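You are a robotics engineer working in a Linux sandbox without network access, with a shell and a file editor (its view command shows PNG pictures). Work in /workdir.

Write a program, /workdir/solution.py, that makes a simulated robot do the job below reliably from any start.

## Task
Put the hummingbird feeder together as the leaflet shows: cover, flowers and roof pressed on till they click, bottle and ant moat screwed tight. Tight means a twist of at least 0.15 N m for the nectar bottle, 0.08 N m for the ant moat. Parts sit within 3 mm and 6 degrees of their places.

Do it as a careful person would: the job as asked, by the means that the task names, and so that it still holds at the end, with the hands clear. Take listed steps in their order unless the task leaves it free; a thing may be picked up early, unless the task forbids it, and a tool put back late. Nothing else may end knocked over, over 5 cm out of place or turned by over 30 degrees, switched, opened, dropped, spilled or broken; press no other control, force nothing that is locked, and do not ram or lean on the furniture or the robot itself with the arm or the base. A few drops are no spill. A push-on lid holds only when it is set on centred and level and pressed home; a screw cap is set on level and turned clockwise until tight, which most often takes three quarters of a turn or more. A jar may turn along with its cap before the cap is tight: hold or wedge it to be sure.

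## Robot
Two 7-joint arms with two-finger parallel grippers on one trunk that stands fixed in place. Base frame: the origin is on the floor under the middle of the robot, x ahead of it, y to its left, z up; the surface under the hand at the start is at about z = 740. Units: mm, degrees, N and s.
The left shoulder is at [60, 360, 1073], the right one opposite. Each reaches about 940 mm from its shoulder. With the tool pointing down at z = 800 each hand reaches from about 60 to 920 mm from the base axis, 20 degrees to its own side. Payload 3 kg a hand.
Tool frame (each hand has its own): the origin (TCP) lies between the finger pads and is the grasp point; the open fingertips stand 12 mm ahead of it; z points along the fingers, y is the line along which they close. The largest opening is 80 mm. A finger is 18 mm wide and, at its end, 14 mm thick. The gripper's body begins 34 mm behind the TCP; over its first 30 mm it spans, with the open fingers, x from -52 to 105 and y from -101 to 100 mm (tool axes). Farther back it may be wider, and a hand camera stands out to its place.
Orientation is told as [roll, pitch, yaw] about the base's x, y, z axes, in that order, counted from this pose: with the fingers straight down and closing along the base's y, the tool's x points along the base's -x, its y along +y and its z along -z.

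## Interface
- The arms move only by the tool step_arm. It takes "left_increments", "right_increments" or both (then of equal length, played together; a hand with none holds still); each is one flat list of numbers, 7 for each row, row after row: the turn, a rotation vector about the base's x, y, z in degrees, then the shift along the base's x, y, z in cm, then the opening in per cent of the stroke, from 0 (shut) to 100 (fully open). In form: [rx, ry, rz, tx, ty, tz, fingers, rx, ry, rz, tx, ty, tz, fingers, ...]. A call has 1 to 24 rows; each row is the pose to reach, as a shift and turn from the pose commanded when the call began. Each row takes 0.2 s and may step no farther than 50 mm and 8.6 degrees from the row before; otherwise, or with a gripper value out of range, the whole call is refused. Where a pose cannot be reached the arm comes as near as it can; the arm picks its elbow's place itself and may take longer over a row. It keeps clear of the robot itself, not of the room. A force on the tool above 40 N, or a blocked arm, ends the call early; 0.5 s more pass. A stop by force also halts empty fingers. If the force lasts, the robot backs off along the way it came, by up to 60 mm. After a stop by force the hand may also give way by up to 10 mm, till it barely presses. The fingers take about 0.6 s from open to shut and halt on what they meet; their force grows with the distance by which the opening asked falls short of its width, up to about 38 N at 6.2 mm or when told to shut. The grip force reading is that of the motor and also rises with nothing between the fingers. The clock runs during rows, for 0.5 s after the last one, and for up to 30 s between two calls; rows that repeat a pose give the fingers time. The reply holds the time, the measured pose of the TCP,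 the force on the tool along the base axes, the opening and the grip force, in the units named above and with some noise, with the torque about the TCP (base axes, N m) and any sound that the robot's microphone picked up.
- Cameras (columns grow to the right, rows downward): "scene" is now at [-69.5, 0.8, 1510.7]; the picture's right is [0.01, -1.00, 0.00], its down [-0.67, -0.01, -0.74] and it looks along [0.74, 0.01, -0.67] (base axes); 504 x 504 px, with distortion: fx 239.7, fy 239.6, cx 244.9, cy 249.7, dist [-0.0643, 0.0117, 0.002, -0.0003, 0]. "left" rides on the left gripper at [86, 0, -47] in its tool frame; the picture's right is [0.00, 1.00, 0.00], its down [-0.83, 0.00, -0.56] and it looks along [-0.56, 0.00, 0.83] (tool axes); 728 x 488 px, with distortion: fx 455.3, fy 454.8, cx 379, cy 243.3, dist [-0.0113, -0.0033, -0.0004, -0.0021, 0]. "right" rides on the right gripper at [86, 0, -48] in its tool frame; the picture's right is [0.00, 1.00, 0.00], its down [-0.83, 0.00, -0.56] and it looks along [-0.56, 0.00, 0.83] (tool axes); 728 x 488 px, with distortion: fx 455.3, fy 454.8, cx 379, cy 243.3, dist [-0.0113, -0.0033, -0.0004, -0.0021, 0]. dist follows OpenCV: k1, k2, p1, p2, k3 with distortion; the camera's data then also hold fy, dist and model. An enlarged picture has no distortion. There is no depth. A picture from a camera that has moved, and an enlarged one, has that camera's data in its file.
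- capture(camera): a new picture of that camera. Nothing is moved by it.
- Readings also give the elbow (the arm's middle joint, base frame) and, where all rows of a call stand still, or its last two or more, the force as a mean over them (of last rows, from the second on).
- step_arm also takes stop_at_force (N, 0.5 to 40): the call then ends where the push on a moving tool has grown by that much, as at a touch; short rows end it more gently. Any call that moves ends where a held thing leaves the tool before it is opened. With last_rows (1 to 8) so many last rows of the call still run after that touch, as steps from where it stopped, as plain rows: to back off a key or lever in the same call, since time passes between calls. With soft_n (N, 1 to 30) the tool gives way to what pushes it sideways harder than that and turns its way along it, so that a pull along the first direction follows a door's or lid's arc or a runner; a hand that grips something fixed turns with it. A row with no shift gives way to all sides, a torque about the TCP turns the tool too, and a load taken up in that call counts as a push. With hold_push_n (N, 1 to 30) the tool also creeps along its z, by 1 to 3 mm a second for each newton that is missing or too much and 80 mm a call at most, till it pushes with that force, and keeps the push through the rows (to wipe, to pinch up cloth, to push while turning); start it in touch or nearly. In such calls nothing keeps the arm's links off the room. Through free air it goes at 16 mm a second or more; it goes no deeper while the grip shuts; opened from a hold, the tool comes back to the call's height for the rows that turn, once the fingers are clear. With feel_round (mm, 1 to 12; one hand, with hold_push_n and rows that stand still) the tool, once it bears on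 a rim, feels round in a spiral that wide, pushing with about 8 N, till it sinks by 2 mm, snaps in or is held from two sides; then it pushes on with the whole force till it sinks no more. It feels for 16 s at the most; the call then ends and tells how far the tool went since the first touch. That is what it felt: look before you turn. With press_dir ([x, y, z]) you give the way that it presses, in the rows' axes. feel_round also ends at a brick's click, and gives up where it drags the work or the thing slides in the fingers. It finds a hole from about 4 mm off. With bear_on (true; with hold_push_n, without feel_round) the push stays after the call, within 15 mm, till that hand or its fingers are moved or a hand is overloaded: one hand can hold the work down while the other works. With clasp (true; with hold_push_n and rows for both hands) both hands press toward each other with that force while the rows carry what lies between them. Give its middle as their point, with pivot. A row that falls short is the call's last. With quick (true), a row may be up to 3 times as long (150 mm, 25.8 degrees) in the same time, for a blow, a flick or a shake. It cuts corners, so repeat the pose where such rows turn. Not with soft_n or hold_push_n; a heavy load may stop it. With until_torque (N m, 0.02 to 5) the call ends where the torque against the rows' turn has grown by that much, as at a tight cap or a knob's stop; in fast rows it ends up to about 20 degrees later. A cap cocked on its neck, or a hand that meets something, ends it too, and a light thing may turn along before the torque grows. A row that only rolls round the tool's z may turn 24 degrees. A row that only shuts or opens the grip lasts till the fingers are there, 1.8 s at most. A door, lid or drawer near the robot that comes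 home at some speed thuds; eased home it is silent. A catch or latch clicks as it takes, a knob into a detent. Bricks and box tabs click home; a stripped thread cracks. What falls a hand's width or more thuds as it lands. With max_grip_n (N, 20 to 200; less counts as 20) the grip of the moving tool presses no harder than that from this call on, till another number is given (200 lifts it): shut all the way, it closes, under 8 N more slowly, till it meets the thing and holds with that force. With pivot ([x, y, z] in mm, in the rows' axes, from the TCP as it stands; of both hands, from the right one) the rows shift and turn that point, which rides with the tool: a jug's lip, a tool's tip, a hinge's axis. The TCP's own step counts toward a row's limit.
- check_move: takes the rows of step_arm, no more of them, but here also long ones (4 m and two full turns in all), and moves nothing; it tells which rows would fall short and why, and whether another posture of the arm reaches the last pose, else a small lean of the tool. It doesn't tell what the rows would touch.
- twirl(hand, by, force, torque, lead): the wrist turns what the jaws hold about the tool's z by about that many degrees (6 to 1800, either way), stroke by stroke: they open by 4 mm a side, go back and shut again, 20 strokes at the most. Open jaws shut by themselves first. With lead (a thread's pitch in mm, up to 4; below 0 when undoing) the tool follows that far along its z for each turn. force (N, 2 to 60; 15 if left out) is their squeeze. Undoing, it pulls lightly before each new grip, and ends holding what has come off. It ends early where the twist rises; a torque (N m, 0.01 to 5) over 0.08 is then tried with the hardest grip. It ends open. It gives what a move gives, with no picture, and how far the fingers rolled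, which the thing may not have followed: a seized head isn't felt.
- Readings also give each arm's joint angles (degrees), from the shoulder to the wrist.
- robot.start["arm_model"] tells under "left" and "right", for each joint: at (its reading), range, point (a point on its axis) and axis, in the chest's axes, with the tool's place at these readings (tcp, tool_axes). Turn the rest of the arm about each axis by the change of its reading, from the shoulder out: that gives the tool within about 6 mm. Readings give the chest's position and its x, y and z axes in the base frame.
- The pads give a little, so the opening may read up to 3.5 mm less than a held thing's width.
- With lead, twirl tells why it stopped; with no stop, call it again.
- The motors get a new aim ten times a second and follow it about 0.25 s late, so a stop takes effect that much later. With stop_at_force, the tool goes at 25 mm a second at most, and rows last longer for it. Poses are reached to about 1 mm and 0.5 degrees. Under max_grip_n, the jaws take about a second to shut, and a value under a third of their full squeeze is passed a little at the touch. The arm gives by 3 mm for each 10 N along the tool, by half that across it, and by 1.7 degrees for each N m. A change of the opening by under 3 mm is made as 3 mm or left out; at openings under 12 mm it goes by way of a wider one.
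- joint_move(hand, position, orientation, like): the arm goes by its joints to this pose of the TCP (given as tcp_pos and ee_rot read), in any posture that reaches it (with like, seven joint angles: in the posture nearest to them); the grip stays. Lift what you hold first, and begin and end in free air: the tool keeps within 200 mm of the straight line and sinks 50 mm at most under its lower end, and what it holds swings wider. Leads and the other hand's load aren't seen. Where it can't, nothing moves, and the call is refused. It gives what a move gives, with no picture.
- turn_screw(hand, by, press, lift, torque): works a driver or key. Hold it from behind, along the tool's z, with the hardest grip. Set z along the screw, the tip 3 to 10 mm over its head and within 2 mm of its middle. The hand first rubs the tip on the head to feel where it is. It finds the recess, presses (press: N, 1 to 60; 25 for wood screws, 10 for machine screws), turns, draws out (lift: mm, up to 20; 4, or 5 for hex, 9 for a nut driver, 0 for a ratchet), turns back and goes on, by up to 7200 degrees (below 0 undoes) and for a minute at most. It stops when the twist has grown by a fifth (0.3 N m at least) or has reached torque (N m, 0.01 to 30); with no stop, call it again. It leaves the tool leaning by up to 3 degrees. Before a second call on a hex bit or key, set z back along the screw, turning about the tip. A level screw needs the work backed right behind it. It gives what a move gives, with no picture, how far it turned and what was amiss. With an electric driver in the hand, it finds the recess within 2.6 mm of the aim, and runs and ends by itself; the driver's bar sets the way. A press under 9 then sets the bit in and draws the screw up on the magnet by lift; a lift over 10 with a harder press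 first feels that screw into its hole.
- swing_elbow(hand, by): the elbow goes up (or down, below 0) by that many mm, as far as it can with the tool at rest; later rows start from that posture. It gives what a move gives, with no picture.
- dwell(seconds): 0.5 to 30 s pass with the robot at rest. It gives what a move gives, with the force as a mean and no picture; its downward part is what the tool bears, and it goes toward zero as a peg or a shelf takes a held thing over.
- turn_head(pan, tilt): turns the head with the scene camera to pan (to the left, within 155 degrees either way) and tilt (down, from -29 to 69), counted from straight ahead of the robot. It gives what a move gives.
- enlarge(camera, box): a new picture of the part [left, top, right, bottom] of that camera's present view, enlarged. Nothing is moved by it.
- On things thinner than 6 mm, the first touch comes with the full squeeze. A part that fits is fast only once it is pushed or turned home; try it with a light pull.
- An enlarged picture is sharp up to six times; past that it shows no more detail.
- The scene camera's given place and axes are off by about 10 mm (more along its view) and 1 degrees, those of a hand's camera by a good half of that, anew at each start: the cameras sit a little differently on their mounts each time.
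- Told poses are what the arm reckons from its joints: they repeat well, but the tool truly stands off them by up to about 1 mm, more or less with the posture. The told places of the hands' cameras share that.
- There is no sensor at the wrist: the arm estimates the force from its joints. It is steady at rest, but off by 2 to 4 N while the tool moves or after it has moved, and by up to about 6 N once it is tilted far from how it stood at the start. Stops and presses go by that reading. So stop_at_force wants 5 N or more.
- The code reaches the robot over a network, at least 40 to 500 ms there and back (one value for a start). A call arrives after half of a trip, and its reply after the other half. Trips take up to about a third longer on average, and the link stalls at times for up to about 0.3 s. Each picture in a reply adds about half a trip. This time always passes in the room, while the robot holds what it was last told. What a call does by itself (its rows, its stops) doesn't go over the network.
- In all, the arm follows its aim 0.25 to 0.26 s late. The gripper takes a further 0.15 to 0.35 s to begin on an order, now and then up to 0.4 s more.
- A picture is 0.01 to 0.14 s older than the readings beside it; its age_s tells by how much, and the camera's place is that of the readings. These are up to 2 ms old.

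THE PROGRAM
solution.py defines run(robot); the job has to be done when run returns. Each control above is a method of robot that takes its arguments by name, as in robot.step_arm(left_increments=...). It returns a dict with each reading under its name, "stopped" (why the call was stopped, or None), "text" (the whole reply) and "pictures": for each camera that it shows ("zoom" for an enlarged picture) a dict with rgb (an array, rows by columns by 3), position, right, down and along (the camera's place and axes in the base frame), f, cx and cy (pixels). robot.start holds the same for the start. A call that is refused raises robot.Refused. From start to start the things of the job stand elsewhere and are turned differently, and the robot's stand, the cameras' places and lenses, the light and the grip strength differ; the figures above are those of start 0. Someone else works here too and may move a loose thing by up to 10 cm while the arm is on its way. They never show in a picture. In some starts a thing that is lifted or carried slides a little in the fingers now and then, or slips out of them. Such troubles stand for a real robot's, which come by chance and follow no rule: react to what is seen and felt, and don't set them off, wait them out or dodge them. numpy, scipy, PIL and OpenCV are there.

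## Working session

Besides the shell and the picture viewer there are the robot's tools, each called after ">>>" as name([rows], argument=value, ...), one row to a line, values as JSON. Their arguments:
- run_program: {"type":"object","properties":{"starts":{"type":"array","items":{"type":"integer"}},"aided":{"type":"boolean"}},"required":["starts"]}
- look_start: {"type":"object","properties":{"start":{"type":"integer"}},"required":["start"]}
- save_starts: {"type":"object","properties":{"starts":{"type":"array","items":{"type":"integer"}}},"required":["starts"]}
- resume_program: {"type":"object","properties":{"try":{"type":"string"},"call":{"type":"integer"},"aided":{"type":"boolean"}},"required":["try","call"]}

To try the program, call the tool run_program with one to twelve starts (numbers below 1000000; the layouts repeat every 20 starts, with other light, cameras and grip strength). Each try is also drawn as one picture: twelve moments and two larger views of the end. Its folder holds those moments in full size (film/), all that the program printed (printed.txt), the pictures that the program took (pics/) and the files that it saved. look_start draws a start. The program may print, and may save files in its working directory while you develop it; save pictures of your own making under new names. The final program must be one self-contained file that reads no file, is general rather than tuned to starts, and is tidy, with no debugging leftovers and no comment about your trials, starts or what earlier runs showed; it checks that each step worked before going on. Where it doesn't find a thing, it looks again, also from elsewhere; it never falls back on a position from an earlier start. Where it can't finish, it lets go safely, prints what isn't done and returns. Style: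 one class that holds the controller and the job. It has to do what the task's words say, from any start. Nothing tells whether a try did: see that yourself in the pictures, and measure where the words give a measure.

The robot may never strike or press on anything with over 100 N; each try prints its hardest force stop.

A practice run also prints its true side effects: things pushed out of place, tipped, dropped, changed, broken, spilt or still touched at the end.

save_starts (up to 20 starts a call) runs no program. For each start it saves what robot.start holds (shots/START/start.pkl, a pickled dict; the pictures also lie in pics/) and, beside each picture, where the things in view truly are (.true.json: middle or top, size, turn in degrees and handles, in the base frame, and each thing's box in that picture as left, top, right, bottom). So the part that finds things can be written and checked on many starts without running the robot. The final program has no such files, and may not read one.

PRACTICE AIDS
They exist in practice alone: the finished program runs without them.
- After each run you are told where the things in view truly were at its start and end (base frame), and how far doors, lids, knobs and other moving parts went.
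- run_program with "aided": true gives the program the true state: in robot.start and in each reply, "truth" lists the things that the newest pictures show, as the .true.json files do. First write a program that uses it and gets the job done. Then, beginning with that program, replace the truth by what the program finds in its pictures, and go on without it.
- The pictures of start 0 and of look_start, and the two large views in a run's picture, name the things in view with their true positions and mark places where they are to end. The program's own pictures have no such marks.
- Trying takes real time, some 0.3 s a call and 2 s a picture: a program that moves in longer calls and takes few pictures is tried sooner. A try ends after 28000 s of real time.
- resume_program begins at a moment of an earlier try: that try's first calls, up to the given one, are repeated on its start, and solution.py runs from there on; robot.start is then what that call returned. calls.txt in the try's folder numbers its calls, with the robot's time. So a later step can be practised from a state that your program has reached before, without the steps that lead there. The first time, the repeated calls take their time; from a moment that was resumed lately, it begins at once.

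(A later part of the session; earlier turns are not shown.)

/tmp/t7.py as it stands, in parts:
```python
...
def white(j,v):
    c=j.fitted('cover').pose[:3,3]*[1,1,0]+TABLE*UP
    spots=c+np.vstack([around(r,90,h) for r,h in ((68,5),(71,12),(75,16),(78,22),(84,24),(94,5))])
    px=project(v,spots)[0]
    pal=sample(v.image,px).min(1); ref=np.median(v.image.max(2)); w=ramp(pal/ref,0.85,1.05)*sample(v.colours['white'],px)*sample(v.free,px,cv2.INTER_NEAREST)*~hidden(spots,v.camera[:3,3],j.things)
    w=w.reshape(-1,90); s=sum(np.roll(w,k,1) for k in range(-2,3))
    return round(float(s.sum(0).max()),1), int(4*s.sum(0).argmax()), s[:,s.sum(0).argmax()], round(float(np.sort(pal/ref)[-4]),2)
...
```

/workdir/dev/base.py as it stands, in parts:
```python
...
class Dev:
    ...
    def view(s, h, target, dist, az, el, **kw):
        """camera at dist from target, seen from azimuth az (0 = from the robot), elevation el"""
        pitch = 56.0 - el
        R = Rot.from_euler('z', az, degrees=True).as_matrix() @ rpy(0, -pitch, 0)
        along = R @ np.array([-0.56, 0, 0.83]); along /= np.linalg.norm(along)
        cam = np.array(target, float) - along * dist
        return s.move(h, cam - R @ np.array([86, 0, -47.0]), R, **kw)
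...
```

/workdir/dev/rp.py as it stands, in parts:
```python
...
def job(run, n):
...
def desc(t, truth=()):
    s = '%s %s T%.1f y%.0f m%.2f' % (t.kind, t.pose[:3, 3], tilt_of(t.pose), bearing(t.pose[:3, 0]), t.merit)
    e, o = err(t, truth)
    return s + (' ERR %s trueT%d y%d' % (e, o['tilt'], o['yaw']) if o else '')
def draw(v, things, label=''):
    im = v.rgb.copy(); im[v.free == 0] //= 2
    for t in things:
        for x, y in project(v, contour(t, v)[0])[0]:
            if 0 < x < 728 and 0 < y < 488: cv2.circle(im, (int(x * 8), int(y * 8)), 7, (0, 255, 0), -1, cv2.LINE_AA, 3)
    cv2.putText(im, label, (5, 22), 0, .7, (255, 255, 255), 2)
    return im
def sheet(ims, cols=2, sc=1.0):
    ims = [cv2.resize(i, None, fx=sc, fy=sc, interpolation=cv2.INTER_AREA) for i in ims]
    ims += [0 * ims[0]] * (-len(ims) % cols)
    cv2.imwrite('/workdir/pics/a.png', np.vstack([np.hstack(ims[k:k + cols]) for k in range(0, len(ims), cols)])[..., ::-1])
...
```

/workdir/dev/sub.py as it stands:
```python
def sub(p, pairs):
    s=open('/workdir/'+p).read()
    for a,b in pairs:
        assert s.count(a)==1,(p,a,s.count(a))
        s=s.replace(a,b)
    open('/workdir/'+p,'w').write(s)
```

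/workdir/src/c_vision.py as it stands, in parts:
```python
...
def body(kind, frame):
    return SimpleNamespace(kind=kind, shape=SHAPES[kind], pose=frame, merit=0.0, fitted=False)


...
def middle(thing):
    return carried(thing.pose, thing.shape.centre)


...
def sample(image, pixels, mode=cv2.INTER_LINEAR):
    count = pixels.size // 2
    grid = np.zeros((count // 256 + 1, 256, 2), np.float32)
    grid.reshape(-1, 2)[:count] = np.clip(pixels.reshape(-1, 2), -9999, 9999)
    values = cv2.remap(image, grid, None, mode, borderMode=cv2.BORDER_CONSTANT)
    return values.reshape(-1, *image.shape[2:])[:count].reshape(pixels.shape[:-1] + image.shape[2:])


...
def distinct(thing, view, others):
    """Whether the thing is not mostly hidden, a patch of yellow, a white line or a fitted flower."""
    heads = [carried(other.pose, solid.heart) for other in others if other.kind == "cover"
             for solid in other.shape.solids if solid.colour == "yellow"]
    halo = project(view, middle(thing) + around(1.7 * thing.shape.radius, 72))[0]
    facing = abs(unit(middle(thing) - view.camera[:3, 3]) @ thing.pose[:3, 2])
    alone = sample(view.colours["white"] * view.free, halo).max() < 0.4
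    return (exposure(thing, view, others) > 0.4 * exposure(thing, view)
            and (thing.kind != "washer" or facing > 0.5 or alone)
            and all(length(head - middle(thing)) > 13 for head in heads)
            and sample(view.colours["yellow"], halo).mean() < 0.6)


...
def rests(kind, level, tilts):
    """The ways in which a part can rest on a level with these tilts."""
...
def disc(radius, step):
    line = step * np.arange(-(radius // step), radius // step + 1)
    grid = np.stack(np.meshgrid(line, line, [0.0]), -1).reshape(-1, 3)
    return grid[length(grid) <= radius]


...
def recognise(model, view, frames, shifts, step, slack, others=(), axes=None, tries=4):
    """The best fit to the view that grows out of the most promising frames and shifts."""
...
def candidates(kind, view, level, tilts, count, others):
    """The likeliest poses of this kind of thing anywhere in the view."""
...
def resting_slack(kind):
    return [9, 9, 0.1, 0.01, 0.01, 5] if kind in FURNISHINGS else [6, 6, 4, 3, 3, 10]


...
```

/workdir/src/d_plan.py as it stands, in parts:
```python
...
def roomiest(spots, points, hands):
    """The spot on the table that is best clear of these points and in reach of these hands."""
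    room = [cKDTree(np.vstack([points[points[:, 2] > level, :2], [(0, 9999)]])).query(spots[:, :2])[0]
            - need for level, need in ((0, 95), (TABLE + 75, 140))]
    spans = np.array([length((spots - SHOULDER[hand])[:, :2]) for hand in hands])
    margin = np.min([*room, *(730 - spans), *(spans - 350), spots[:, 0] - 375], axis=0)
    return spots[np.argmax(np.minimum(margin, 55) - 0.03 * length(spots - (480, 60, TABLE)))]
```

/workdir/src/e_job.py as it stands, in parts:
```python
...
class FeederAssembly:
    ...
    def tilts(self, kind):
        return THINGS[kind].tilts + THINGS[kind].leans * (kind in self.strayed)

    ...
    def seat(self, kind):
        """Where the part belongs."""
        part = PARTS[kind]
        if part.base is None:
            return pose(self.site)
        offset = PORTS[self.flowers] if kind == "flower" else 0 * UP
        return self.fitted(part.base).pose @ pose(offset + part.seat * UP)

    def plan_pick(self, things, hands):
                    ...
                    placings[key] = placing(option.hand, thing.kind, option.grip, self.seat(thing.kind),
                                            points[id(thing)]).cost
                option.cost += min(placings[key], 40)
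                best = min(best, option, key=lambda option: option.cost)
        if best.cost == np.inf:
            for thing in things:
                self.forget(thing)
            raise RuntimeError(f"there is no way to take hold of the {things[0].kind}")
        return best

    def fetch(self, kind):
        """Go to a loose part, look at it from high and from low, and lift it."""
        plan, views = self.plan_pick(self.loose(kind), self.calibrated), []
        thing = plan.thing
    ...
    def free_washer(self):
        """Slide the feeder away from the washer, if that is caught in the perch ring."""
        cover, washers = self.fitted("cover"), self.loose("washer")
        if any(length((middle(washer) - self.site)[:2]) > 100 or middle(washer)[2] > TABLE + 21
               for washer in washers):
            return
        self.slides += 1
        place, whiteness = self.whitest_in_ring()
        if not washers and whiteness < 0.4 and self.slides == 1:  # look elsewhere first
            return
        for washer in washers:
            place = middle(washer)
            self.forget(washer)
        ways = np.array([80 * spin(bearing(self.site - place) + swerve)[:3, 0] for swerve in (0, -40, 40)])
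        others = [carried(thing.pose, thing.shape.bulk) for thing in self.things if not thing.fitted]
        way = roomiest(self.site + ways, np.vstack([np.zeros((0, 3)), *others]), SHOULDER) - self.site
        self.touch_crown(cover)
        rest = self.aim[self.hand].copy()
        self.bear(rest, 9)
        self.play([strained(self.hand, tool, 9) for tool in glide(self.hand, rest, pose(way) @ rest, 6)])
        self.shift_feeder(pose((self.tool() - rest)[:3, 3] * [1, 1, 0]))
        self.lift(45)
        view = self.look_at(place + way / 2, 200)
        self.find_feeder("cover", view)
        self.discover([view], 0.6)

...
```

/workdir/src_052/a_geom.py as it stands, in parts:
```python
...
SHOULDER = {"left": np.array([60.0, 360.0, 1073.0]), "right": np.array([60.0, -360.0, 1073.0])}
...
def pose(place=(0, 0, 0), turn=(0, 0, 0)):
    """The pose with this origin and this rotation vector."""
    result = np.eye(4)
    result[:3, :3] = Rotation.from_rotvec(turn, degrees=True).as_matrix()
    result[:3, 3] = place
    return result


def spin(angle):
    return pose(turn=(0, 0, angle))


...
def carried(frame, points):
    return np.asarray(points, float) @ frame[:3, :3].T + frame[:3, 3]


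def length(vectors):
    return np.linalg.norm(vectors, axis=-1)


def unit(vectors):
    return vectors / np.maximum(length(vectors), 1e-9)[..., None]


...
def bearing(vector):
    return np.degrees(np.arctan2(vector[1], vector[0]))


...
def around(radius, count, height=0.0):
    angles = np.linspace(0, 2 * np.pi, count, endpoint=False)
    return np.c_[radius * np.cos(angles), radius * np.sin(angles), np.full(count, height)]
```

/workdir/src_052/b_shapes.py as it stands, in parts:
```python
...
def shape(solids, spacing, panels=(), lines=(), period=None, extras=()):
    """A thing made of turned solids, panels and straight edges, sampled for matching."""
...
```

```bash
cd /workdir && awk '/INJECT drop 18/{f=1} f' runs/057_start139/log.txt | grep -v -E "observe True (roof|moat|perch|flower tray|bottle|leaflet)|measure False|feeder True|JOINTS" | cut -c1-220 | head -70
```

```text
 762.2 c156    INJECT drop 18 250
 766.0 c158    INHAND washer true [-5.3  4.9 69. ] believed [-0.2 -0.  11. ] tilt 121 slant0 z872
 766.0 c158    ARM left {} [418.3, 84.8, 872.0] [0.1, -0.2, -82.2] F [-0.6, 0.4, 1.3] M [0.01, -0.1, -0.11] w 34.2 []
 767.8 c159    INHAND washer true [-4.3  5.1 69. ] believed [-0.2 -0.  11. ] tilt 114 slant0 z872
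 769.0 c160    ARM left {} [418.3, 84.8, 872.0] [0.0, -0.2, -82.2] F [-0.7, 0.5, 1.3] M [0.0, -0.11, -0.11] w 23.4 []
 769.0 c161    LOOK 40 left [418.3  84.8 872. ] tw0 sl0 j7 -34.3 cpu111
 769.0 c161    LANDED [424.0, 81.0, 803.0] 114
 769.0 c161    RAISE deliver RuntimeError('injected drop')
 769.0 c161    FORGET washer [418.3  84.5 858.5] T0.2 y44 m0.83 ERR [-5.7  3.5 58. ] trueT114 y177
 770.5 c162    ARM left {} [418.3, 84.8, 872.0] [0.0, -0.2, -82.2] F [-0.7, 0.5, 1.3] M [-0.01, -0.12, -0.1] w 42.5 []
 773.0 c165     LOOK 41 left [422.8 115.3 937.7] tw-1 sl0 j7 -55.1 cpu112
 773.0 c165    search_feeder []
 780.7 c167     LOOK 42 left [436.1 108.9 937.5] tw-71 sl0 j7 -120.8 cpu116
 780.7 c167    search_feeder []
 789.9 c169     LOOK 43 left [412.  104.6 937.7] tw71 sl0 j7 10.5 cpu121
 789.9 c169    search_feeder []
 796.0 c171    LOOK 44 left [361.6  96.  980.7] tw75 sl0 j7 6.1 cpu125
 806.4 c174    LOOK 45 left [475.5  91.8 980.4] tw-95 sl0 j7 -141.3 cpu130
 816.9 c177    LOOK 46 left [361.1  77.  979.4] tw96 sl0 j7 27.6 cpu134
 823.3 c179    LOOK 47 left [431.4 204.5 979.9] tw102 sl0 j7 35.9 cpu139
 834.1 c182    LOOK 48 left [530.1 264.8 979.9] tw-95 sl0 j7 -141.9 cpu143
 844.6 c185    LOOK 49 left [428.7 208.7 980.2] tw96 sl0 j7 29.5 cpu147
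 855.8 c188      LOOK 50 left [481.7 112.2 980.1] tw-95 sl0 j7 -141.9 cpu152
 863.3 c191      LOOK 51 left [368.8  91.8 980.3] tw96 sl0 j7 26.8 cpu153
 868.0 c193      LOOK 52 left [415.3 157.7 979.9] tw-6 sl0 j7 -62.7 cpu154
 868.0 c193     whitest (array([492.3,  92.3, 745. ]), np.float32(1.5670525)) site [424.9 101.7 740. ]
 874.1 c195     ARM left {'stop_at_force': 7} [424.9, 101.8, 817.0] [-0.1, 0.2, -86.1] F [-1.5, 0.5, 0.7] M [0.07, -0.23, -0.06] w 22.3 ['stopped in row 10 (left hand): touch']
 875.1 c196     bear 9 d [ 0.2  0.1 -0.2] F [-1.7, 1.6, 11.4] M [-0.01, -0.18, -0.11] 
 882.3 c200     LOOK 53 left [462.  160.  944.8] tw-13 sl0 j7 -63.2 cpu155
 882.3 c200    freed [372.4 160.3 740. ] [([371.0, 139.0, 803.0], 114)]
 889.9 c202    LOOK 54 left [ 559.8  249.8 1130. ] tw-33 sl0 j7 -82.2 cpu160
 897.0 c205    LOOK 55 right [ 520.2 -259.6 1129.9] tw33 sl0 j7 -79.3 cpu160
 911.1 c207    LOOK 56 right [ 560.2   -0.1 1119.6] tw89 sl0 j7 -132.1 cpu171
 922.9 c211     ARM left {} [540.5, 519.9, 1120.2] [0.2, -0.2, -160.2] F [-2.1, -1.7, 1.1] M [0.24, -0.25, -0.01] w 79.6 []
 922.9 c212    LOOK 57 left [ 540.5  519.9 1120.2] tw-134 sl0 j7 -179.5 cpu172
 938.4 c215    LOOK 58 left [ 449.2  399.7 1149.4] tw39 sl0 j7 -21.9 cpu181
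 943.7 c218    LOOK 59 right [ 359.5 -139.9 1149.5] tw-81 sl0 j7 14.0 cpu181
 943.7 c218    RAISE search RuntimeError('no washer is to be seen')
 957.8 c220     LOOK 60 right [361.3 153.  937.4] tw-71 sl0 j7 47.1 cpu192
 957.8 c220    search_feeder ['washer [370.9 140.4 804.3] T65.2 y90 m0.76 ERR [-0.1 -0.9  2.4] trueT114 y177']
 957.8 c220    freed [372.4 160.3 740. ] [([371.0, 139.0, 803.0], 114)]
 957.8 c220    plan right washer [370.9 140.4 804.3] T65.2 y90 m0.76 ERR [-0.1 -0.9  2.4] trueT114 y177 cost72.9 open42 slant1 pitch66 gz9.8 tw-13
 965.7 c222    LOOK 61 right [370.9 135.1 923.2] tw-13 sl1 j7 -5.2 cpu198
 965.7 c222    observe True washer [372.  139.6 804.2] T65.5 y91 m0.80 ERR [ 1.  -1.7  2.2] trueT114 y177
 965.7 c222    plan right washer [372.  139.6 804.2] T65.5 y91 m0.80 ERR [ 1.  -1.7  2.2] trueT114 y177 cost72.9 open42 slant1 pitch66 gz9.8 tw-11
 969.0 c224    LOOK 62 right [372.4 132.5 847.7] tw-11 sl1 j7 -1.8 cpu199
 969.0 c224    observe True washer [371.9 139.  802.1] T37.1 y84 m0.78 ERR [ 0.7 -1.5  1. ] trueT114 y177
 969.0 c224    plan right washer [372.2 139.6 801.7] T37.9 y84 m0.78 ERR [ 1.  -1.   0.7] trueT114 y177 cost57.2 open42 slant2 pitch36 gz12.3 tw-20
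 974.9 c226    ARM right {'stop_at_force': 7} [371.3, 134.4, 813.7] [-0.3, -1.7, 82.5] F [0.9, -0.4, 1.1] M [0.05, 0.04, 0.05] w 42.1 []
 976.1 c227    ARM right {} [372.1, 134.5, 813.8] [0.0, -1.9, 82.1] F [0.4, 0.0, 0.8] M [0.1, -0.06, 0.05] w 23.8 []
 977.2 c228     INHAND washer true [-3.5 -0.4 12.5] believed [-3.2  0.  10.3] tilt 109 slant2 z836
 977.2 c228     ARM right {} [372.1, 134.2, 836.4] [0.0, -2.0, 82.1] F [0.8, 1.1, -0.3] M [-0.09, 0.05, -0.12] w 23.8 ['stopped in row 4 (right hand): the held thing left the tool; the commanded pose is now the measured 
 977.2 c228     RAISE move RuntimeError('the arm was stopped on its way')
 982.8 c230      INHAND washer true [-3.5  1.1 11.9] believed [-3.2  0.  10.3] tilt 146 slant36 z872
 982.8 c231     LOOK 63 right [376.2 160.2 871.7] tw-91 sl36 j7 57.3 cpu201
 982.8 c231     held True m0.46 washer [372.7 160.  859. ] T0.0 y5 m0.78 ERR [ 0.7 -1.   1.5] trueT146 y85 change [ 0.  0. -0.] [ 0. -0.  0.]
 989.4 c234    ARM right {'stop_at_force': 7} [376.3, 160.8, 819.6] [0.0, 36.0, 4.4] F [-0.7, 2.6, 2.1] M [-0.38, -0.36, 0.3] w 23.8 ['stopped in row 11 (right hand): touch']
 990.8 c235    ARM right {'stop_at_force': 7} [376.4, 160.7, 819.6] [0.0, 36.0, 4.4] F [-0.4, 2.4, 2.1] M [-0.38, -0.32, 0.27] w 23.8 ['stopped in row 4 (right hand): touch']
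 990.8 c235   delivered washer [372.9 160.4 806.9] T0.1 y6 m0.78 ERR [ 0.9 -0.6  2.4] trueT146 y85 over seat [ 0.1  0.2 24.4]
 991.8 c236   ARM right {} [376.3, 160.8, 819.6] [0.0, 36.0, 4.4] F [-0.8, 2.6, 2.0] M [-0.38, -0.33, 0.25] w 32.8 []
 995.7 c239    LOOK 64 right [382.3 162.1 892.7] tw-90 sl0 j7 64.9 cpu202
 998.5 c241    LOOK 65 right [381.2 166.2 892.6] tw-80 sl0 j7 55.0 cpu203
1005.6 c244    LOOK 66 right [363.5 161.7 892.9] tw79 sl0 j7 -90.3 cpu204
1005.6 c244    measure True [-0.7 -0.  -1.5] washer [374.2 163.  781. ] T0.2 y18 m0.43 ERR [ 0.2 -0.  -1.5] trueT180 y71
1005.6 c244  ===== withdraw
```

```bash
cd /workdir && python3 - <<'E'
exec(open('dev/sub.py').read())
sub('src/d_plan.py',[("*(spans - 350), spots[:, 0] - 375], axis=0)","*(spans - 350)], axis=0)")])
sub('src/e_job.py',[
("""        ways = np.array([80 * spin(bearing(self.site - place) + swerve)[:3, 0] for swerve in (0, -40, 40)])
        others = [carried(thing.pose, thing.shape.bulk) for thing in self.things if not thing.fitted]
        way = roomiest(self.site + ways, np.vstack([np.zeros((0, 3)), *others]), SHOULDER) - self.site
""","""        spots = self.site + around(80, 9)[[0, 1, 8, 2, 7, 3, 6]] @ spin(bearing(self.site - place))[:3, :3].T
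        others = [carried(thing.pose, thing.shape.bulk) for thing in self.things if not thing.fitted]
        spots = spots[spots[:, 0] > min(400, self.site[0])][:3]  # well away from the table's edge
        way = roomiest(spots, np.vstack([np.zeros((0, 3)), *others]), SHOULDER) - self.site
"""),
])
E
grep -n -A4 "^def around" src/a_geom.py
cat > /tmp/t.py <<'E'
exec(open('/workdir/dev/rp.py').read())
ims=[]
for n in (41,42,43,50):
    j,v=job('057_139',n); seat=j.seat('washer')
    c=candidates('washer',v,seat[2,3]+4,j.tilts('washer'),3,j.things)
    for t in c:
        if length(middle(t)-j.site)<140: print(n,desc(t,v.truth),distinct(t,v,j.things))
    P=np.array([424,81,0.])
    f=recognise(body('washer',np.eye(4)),v,rests('washer',seat[2,3]+4,j.tilts('washer')),P+disc(9,1.5),1.5,resting_slack('washer'),j.things,tries=3)
    print('   direct',desc(f,v.truth),distinct(f,v,j.things), abs(unit(middle(f) - v.camera[:3, 3]) @ f.pose[:3, 2]))
    ims.append(draw(v,[f],str(n)))
sheet(ims)
E
python3 /tmp/t.py
```

```text
89:def around(radius, count, height=0.0):
90-    angles = np.linspace(0, 2 * np.pi, count, endpoint=False)
91-    return np.c_[radius * np.cos(angles), radius * np.sin(angles), np.full(count, height)]
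92-
93-
41 washer [424.8  81.2 801.2] T58.8 y90 m0.77 ERR [ 0.8 -2.  -0.5] trueT114 y177 False
   direct washer [425.   81.  800.7] T59.3 y90 m0.74 ERR [ 1.  -2.1 -1. ] trueT114 y177 False 0.030668105196370907
42 washer [426.5  84.1 804.4] T65.1 y90 m0.65 ERR [2.5 0.8 2.5] trueT114 y177 False
   direct washer [426.7  85.2 804.3] T70.6 y88 m0.68 ERR [2.6 1.9 2.1] trueT114 y177 False 0.011658103722218137
43 washer [427.   82.4 797.9] T65.4 y90 m0.77 ERR [ 3.  -0.9 -4. ] trueT114 y177 False
   direct washer [424.1  83.3 802.3] T65.5 y90 m0.79 ERR [0.1 0.1 0.4] trueT114 y177 False 0.1839133717661932
50 washer [425.4  83.2 802.3] T65.2 y91 m0.70 ERR [ 1.5 -0.1  0.3] trueT114 y177 False
   direct washer [425.5  83.2 802.3] T65.0 y91 m0.71 ERR [ 1.5 -0.1  0.3] trueT114 y177 False 0.2244601999930298
```

View /workdir/pics/a.png

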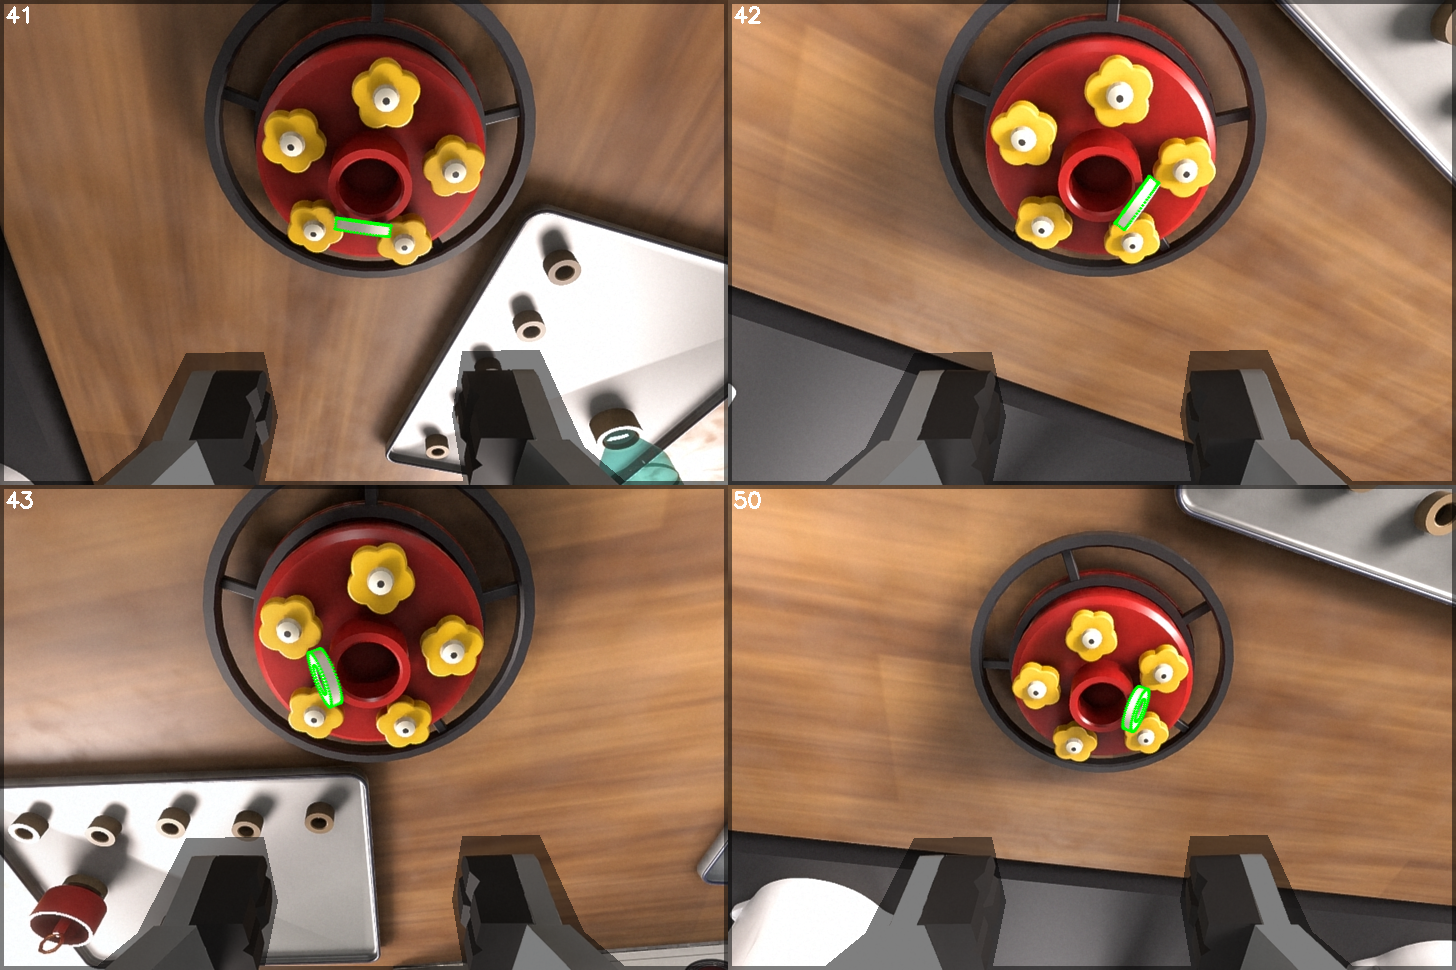

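```bash
cd /workdir && python3 - <<'E'
exec(open('dev/sub.py').read())
sub('src/c_vision.py',[
("""    alone = sample(view.colours["white"] * view.free, halo).max() < 0.4
""","""    white, red, yellow = (sample(view.colours[name] * view.free, halo) for name in ("white", "red", "yellow"))
"""),
("""(thing.kind != "washer" or facing > 0.5 or alone)""","""(thing.kind != "washer" or facing > 0.5 or white.max() < 0.4 or red.mean() > 0.3)"""),
("""            and all(length(head - middle(thing)) > 13 for head in heads)
            and sample(view.colours["yellow"], halo).mean() < 0.6)
""","""            and all(length(head - middle(thing)) > 13 for head in heads) and yellow.mean() < 0.6)
"""),
("""    white, red, yellow = (sample(view.colours[name] * view.free, halo) for name in ("white", "red", "yellow"))
""","""    white, red, yellow = (sample(view.colours[hue] * view.free, halo) for hue in ("white", "red", "yellow"))
"""),
])
sub('src/e_job.py',[
("""        spots = self.site + around(80, 9)[[0, 1, 8, 2, 7, 3, 6]] @ spin(bearing(self.site - place))[:3, :3].T
        others = [carried(thing.pose, thing.shape.bulk) for thing in self.things if not thing.fitted]
        spots = spots[spots[:, 0] > min(400, self.site[0])][:3]  # well away from the table's edge
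        way = roomiest(spots, np.vstack([np.zeros((0, 3)), *others]), SHOULDER) - self.site
""","""        away = pose(self.site) @ spin(bearing(self.site - place))
        spots = carried(away, around(80, 9)[[0, 1, -1, 2, -2, 3, -3]])
        spots = spots[spots[:, 0] > min(400, self.site[0])][:3]  # well away from the table's edge
        others = [carried(thing.pose, thing.shape.bulk) for thing in self.things if not thing.fitted]
        way = roomiest(spots, np.vstack([np.zeros((0, 3)), *others]), SHOULDER) - self.site
"""),
])
s=open('src/d_plan.py').read().replace("    return best\n\n\n\ndef roomiest","    return best\n\n\ndef roomiest")
s=s.rstrip('\n')+'\n\n\n'
open('src/d_plan.py','w').write(s)
E
python3 /tmp/t.py | grep -v direct; dev/build.sh final; awk 'length>108{print FILENAME": "FNR": "length}' solution.py; python3 -m pyflakes solution.py 2>&1 | head; grep -n -B3 -A1 "^# ----" solution.py | head -50; sed -n 1,45p solution.py
cat > /tmp/t2.py <<'E'
exec(open('/workdir/dev/rp.py').read())
# false alarms: feeder views with no washer on the feeder
for run,ns in (('056_140',(1,2,3,17,18)),('055_140',(4,5,6,28,29,30,46,47,62,63))):
  for n in ns:
    j,v=job(run,n); seat=j.seat('washer'); j.strayed.add('washer')
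    c=candidates('washer',v,seat[2,3]+4,j.tilts('washer'),3,j.things)
    print(run,n,[desc(t,v.truth) for t in c if length((middle(t)-j.site)[:2])<65 and t.merit>.55 and distinct(t,v,j.things)])
E
python3 /tmp/t2.py
```

```text
41 washer [424.8  81.2 801.2] T58.8 y90 m0.77 ERR [ 0.8 -2.  -0.5] trueT114 y177 True
42 washer [426.5  84.1 804.4] T65.1 y90 m0.65 ERR [2.5 0.8 2.5] trueT114 y177 True
43 washer [427.   82.4 797.9] T65.4 y90 m0.77 ERR [ 3.  -0.9 -4. ] trueT114 y177 True
50 washer [425.4  83.2 802.3] T65.2 y91 m0.70 ERR [ 1.5 -0.1  0.3] trueT114 y177 True
1662 solution.py
python3.13: No module named pyflakes
13-from scipy.spatial import cKDTree
14-from scipy.spatial.transform import Rotation
15-
16:# ------------------------------------------------------------------ geometry
17-
--
91-    return np.c_[radius * np.cos(angles), radius * np.sin(angles), np.full(count, height)]
92-
93-
94:# -------------------------------------------------------------------- shapes
95-
--
215-}
216-
217-
218:# -------------------------------------------------------------------- vision
219-
--
589-    return swivelled(frame, -lean_of(frame[:3, 2]))
590-
591-
592:# ------------------------------------------------------------------ planning
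593-
--
782-    return spots[np.argmax(np.minimum(margin, 55) - 0.03 * length(spots - (480, 60, TABLE)))]
783-
784-
785:# ----------------------------------------------------------------------- job
786-
"""Put the hummingbird feeder together with two arms and their hand cameras.

Lengths are in mm and angles in degrees. A pose is a 4 x 4 matrix in the base
frame; a part's own frame has its origin under its foot and z along its axis.
"""
from contextlib import suppress
from copy import copy
from itertools import product
from types import SimpleNamespace

import cv2
import numpy as np
from scipy.spatial import cKDTree
from scipy.spatial.transform import Rotation

# ------------------------------------------------------------------ geometry

UP = np.array([0.0, 0.0, 1.0])
POINT_DOWN = np.diag([-1.0, 1.0, -1.0, 1.0])
TABLE = 740.0
SHOULDER = {"left": np.array([60.0, 360.0, 1073.0]), "right": np.array([60.0, -360.0, 1073.0])}
UPPER_ARM, FOREARM = 326.6, 392.8
MIDDLE_TWIST = {"left": -45.0, "right": 45.0}
EASY_POSTURE = [0, 0, 0, 120, 0, 60, 0]


def pose(place=(0, 0, 0), turn=(0, 0, 0)):
    """The pose with this origin and this rotation vector."""
    result = np.eye(4)
    result[:3, :3] = Rotation.from_rotvec(turn, degrees=True).as_matrix()
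    result[:3, 3] = place
    return result


def spin(angle):
    return pose(turn=(0, 0, angle))


def rise(height):
    return pose((0, 0, height))


def tool_pose(place, yaw=0.0, lean=(0, 0, 0)):
    return pose(place, lean) @ spin(yaw) @ POINT_DOWN

056_140 1 []
056_140 2 []
056_140 3 []
056_140 17 []
056_140 18 []
055_140 4 []
055_140 5 []
055_140 6 []
055_140 28 []
055_140 29 []
055_140 30 []
055_140 46 []
055_140 47 []
055_140 62 []
055_140 63 []
```

```bash
cd /workdir && cp -r src src_058 && cp solution.py final_058.py
```

```text
(no output)
```

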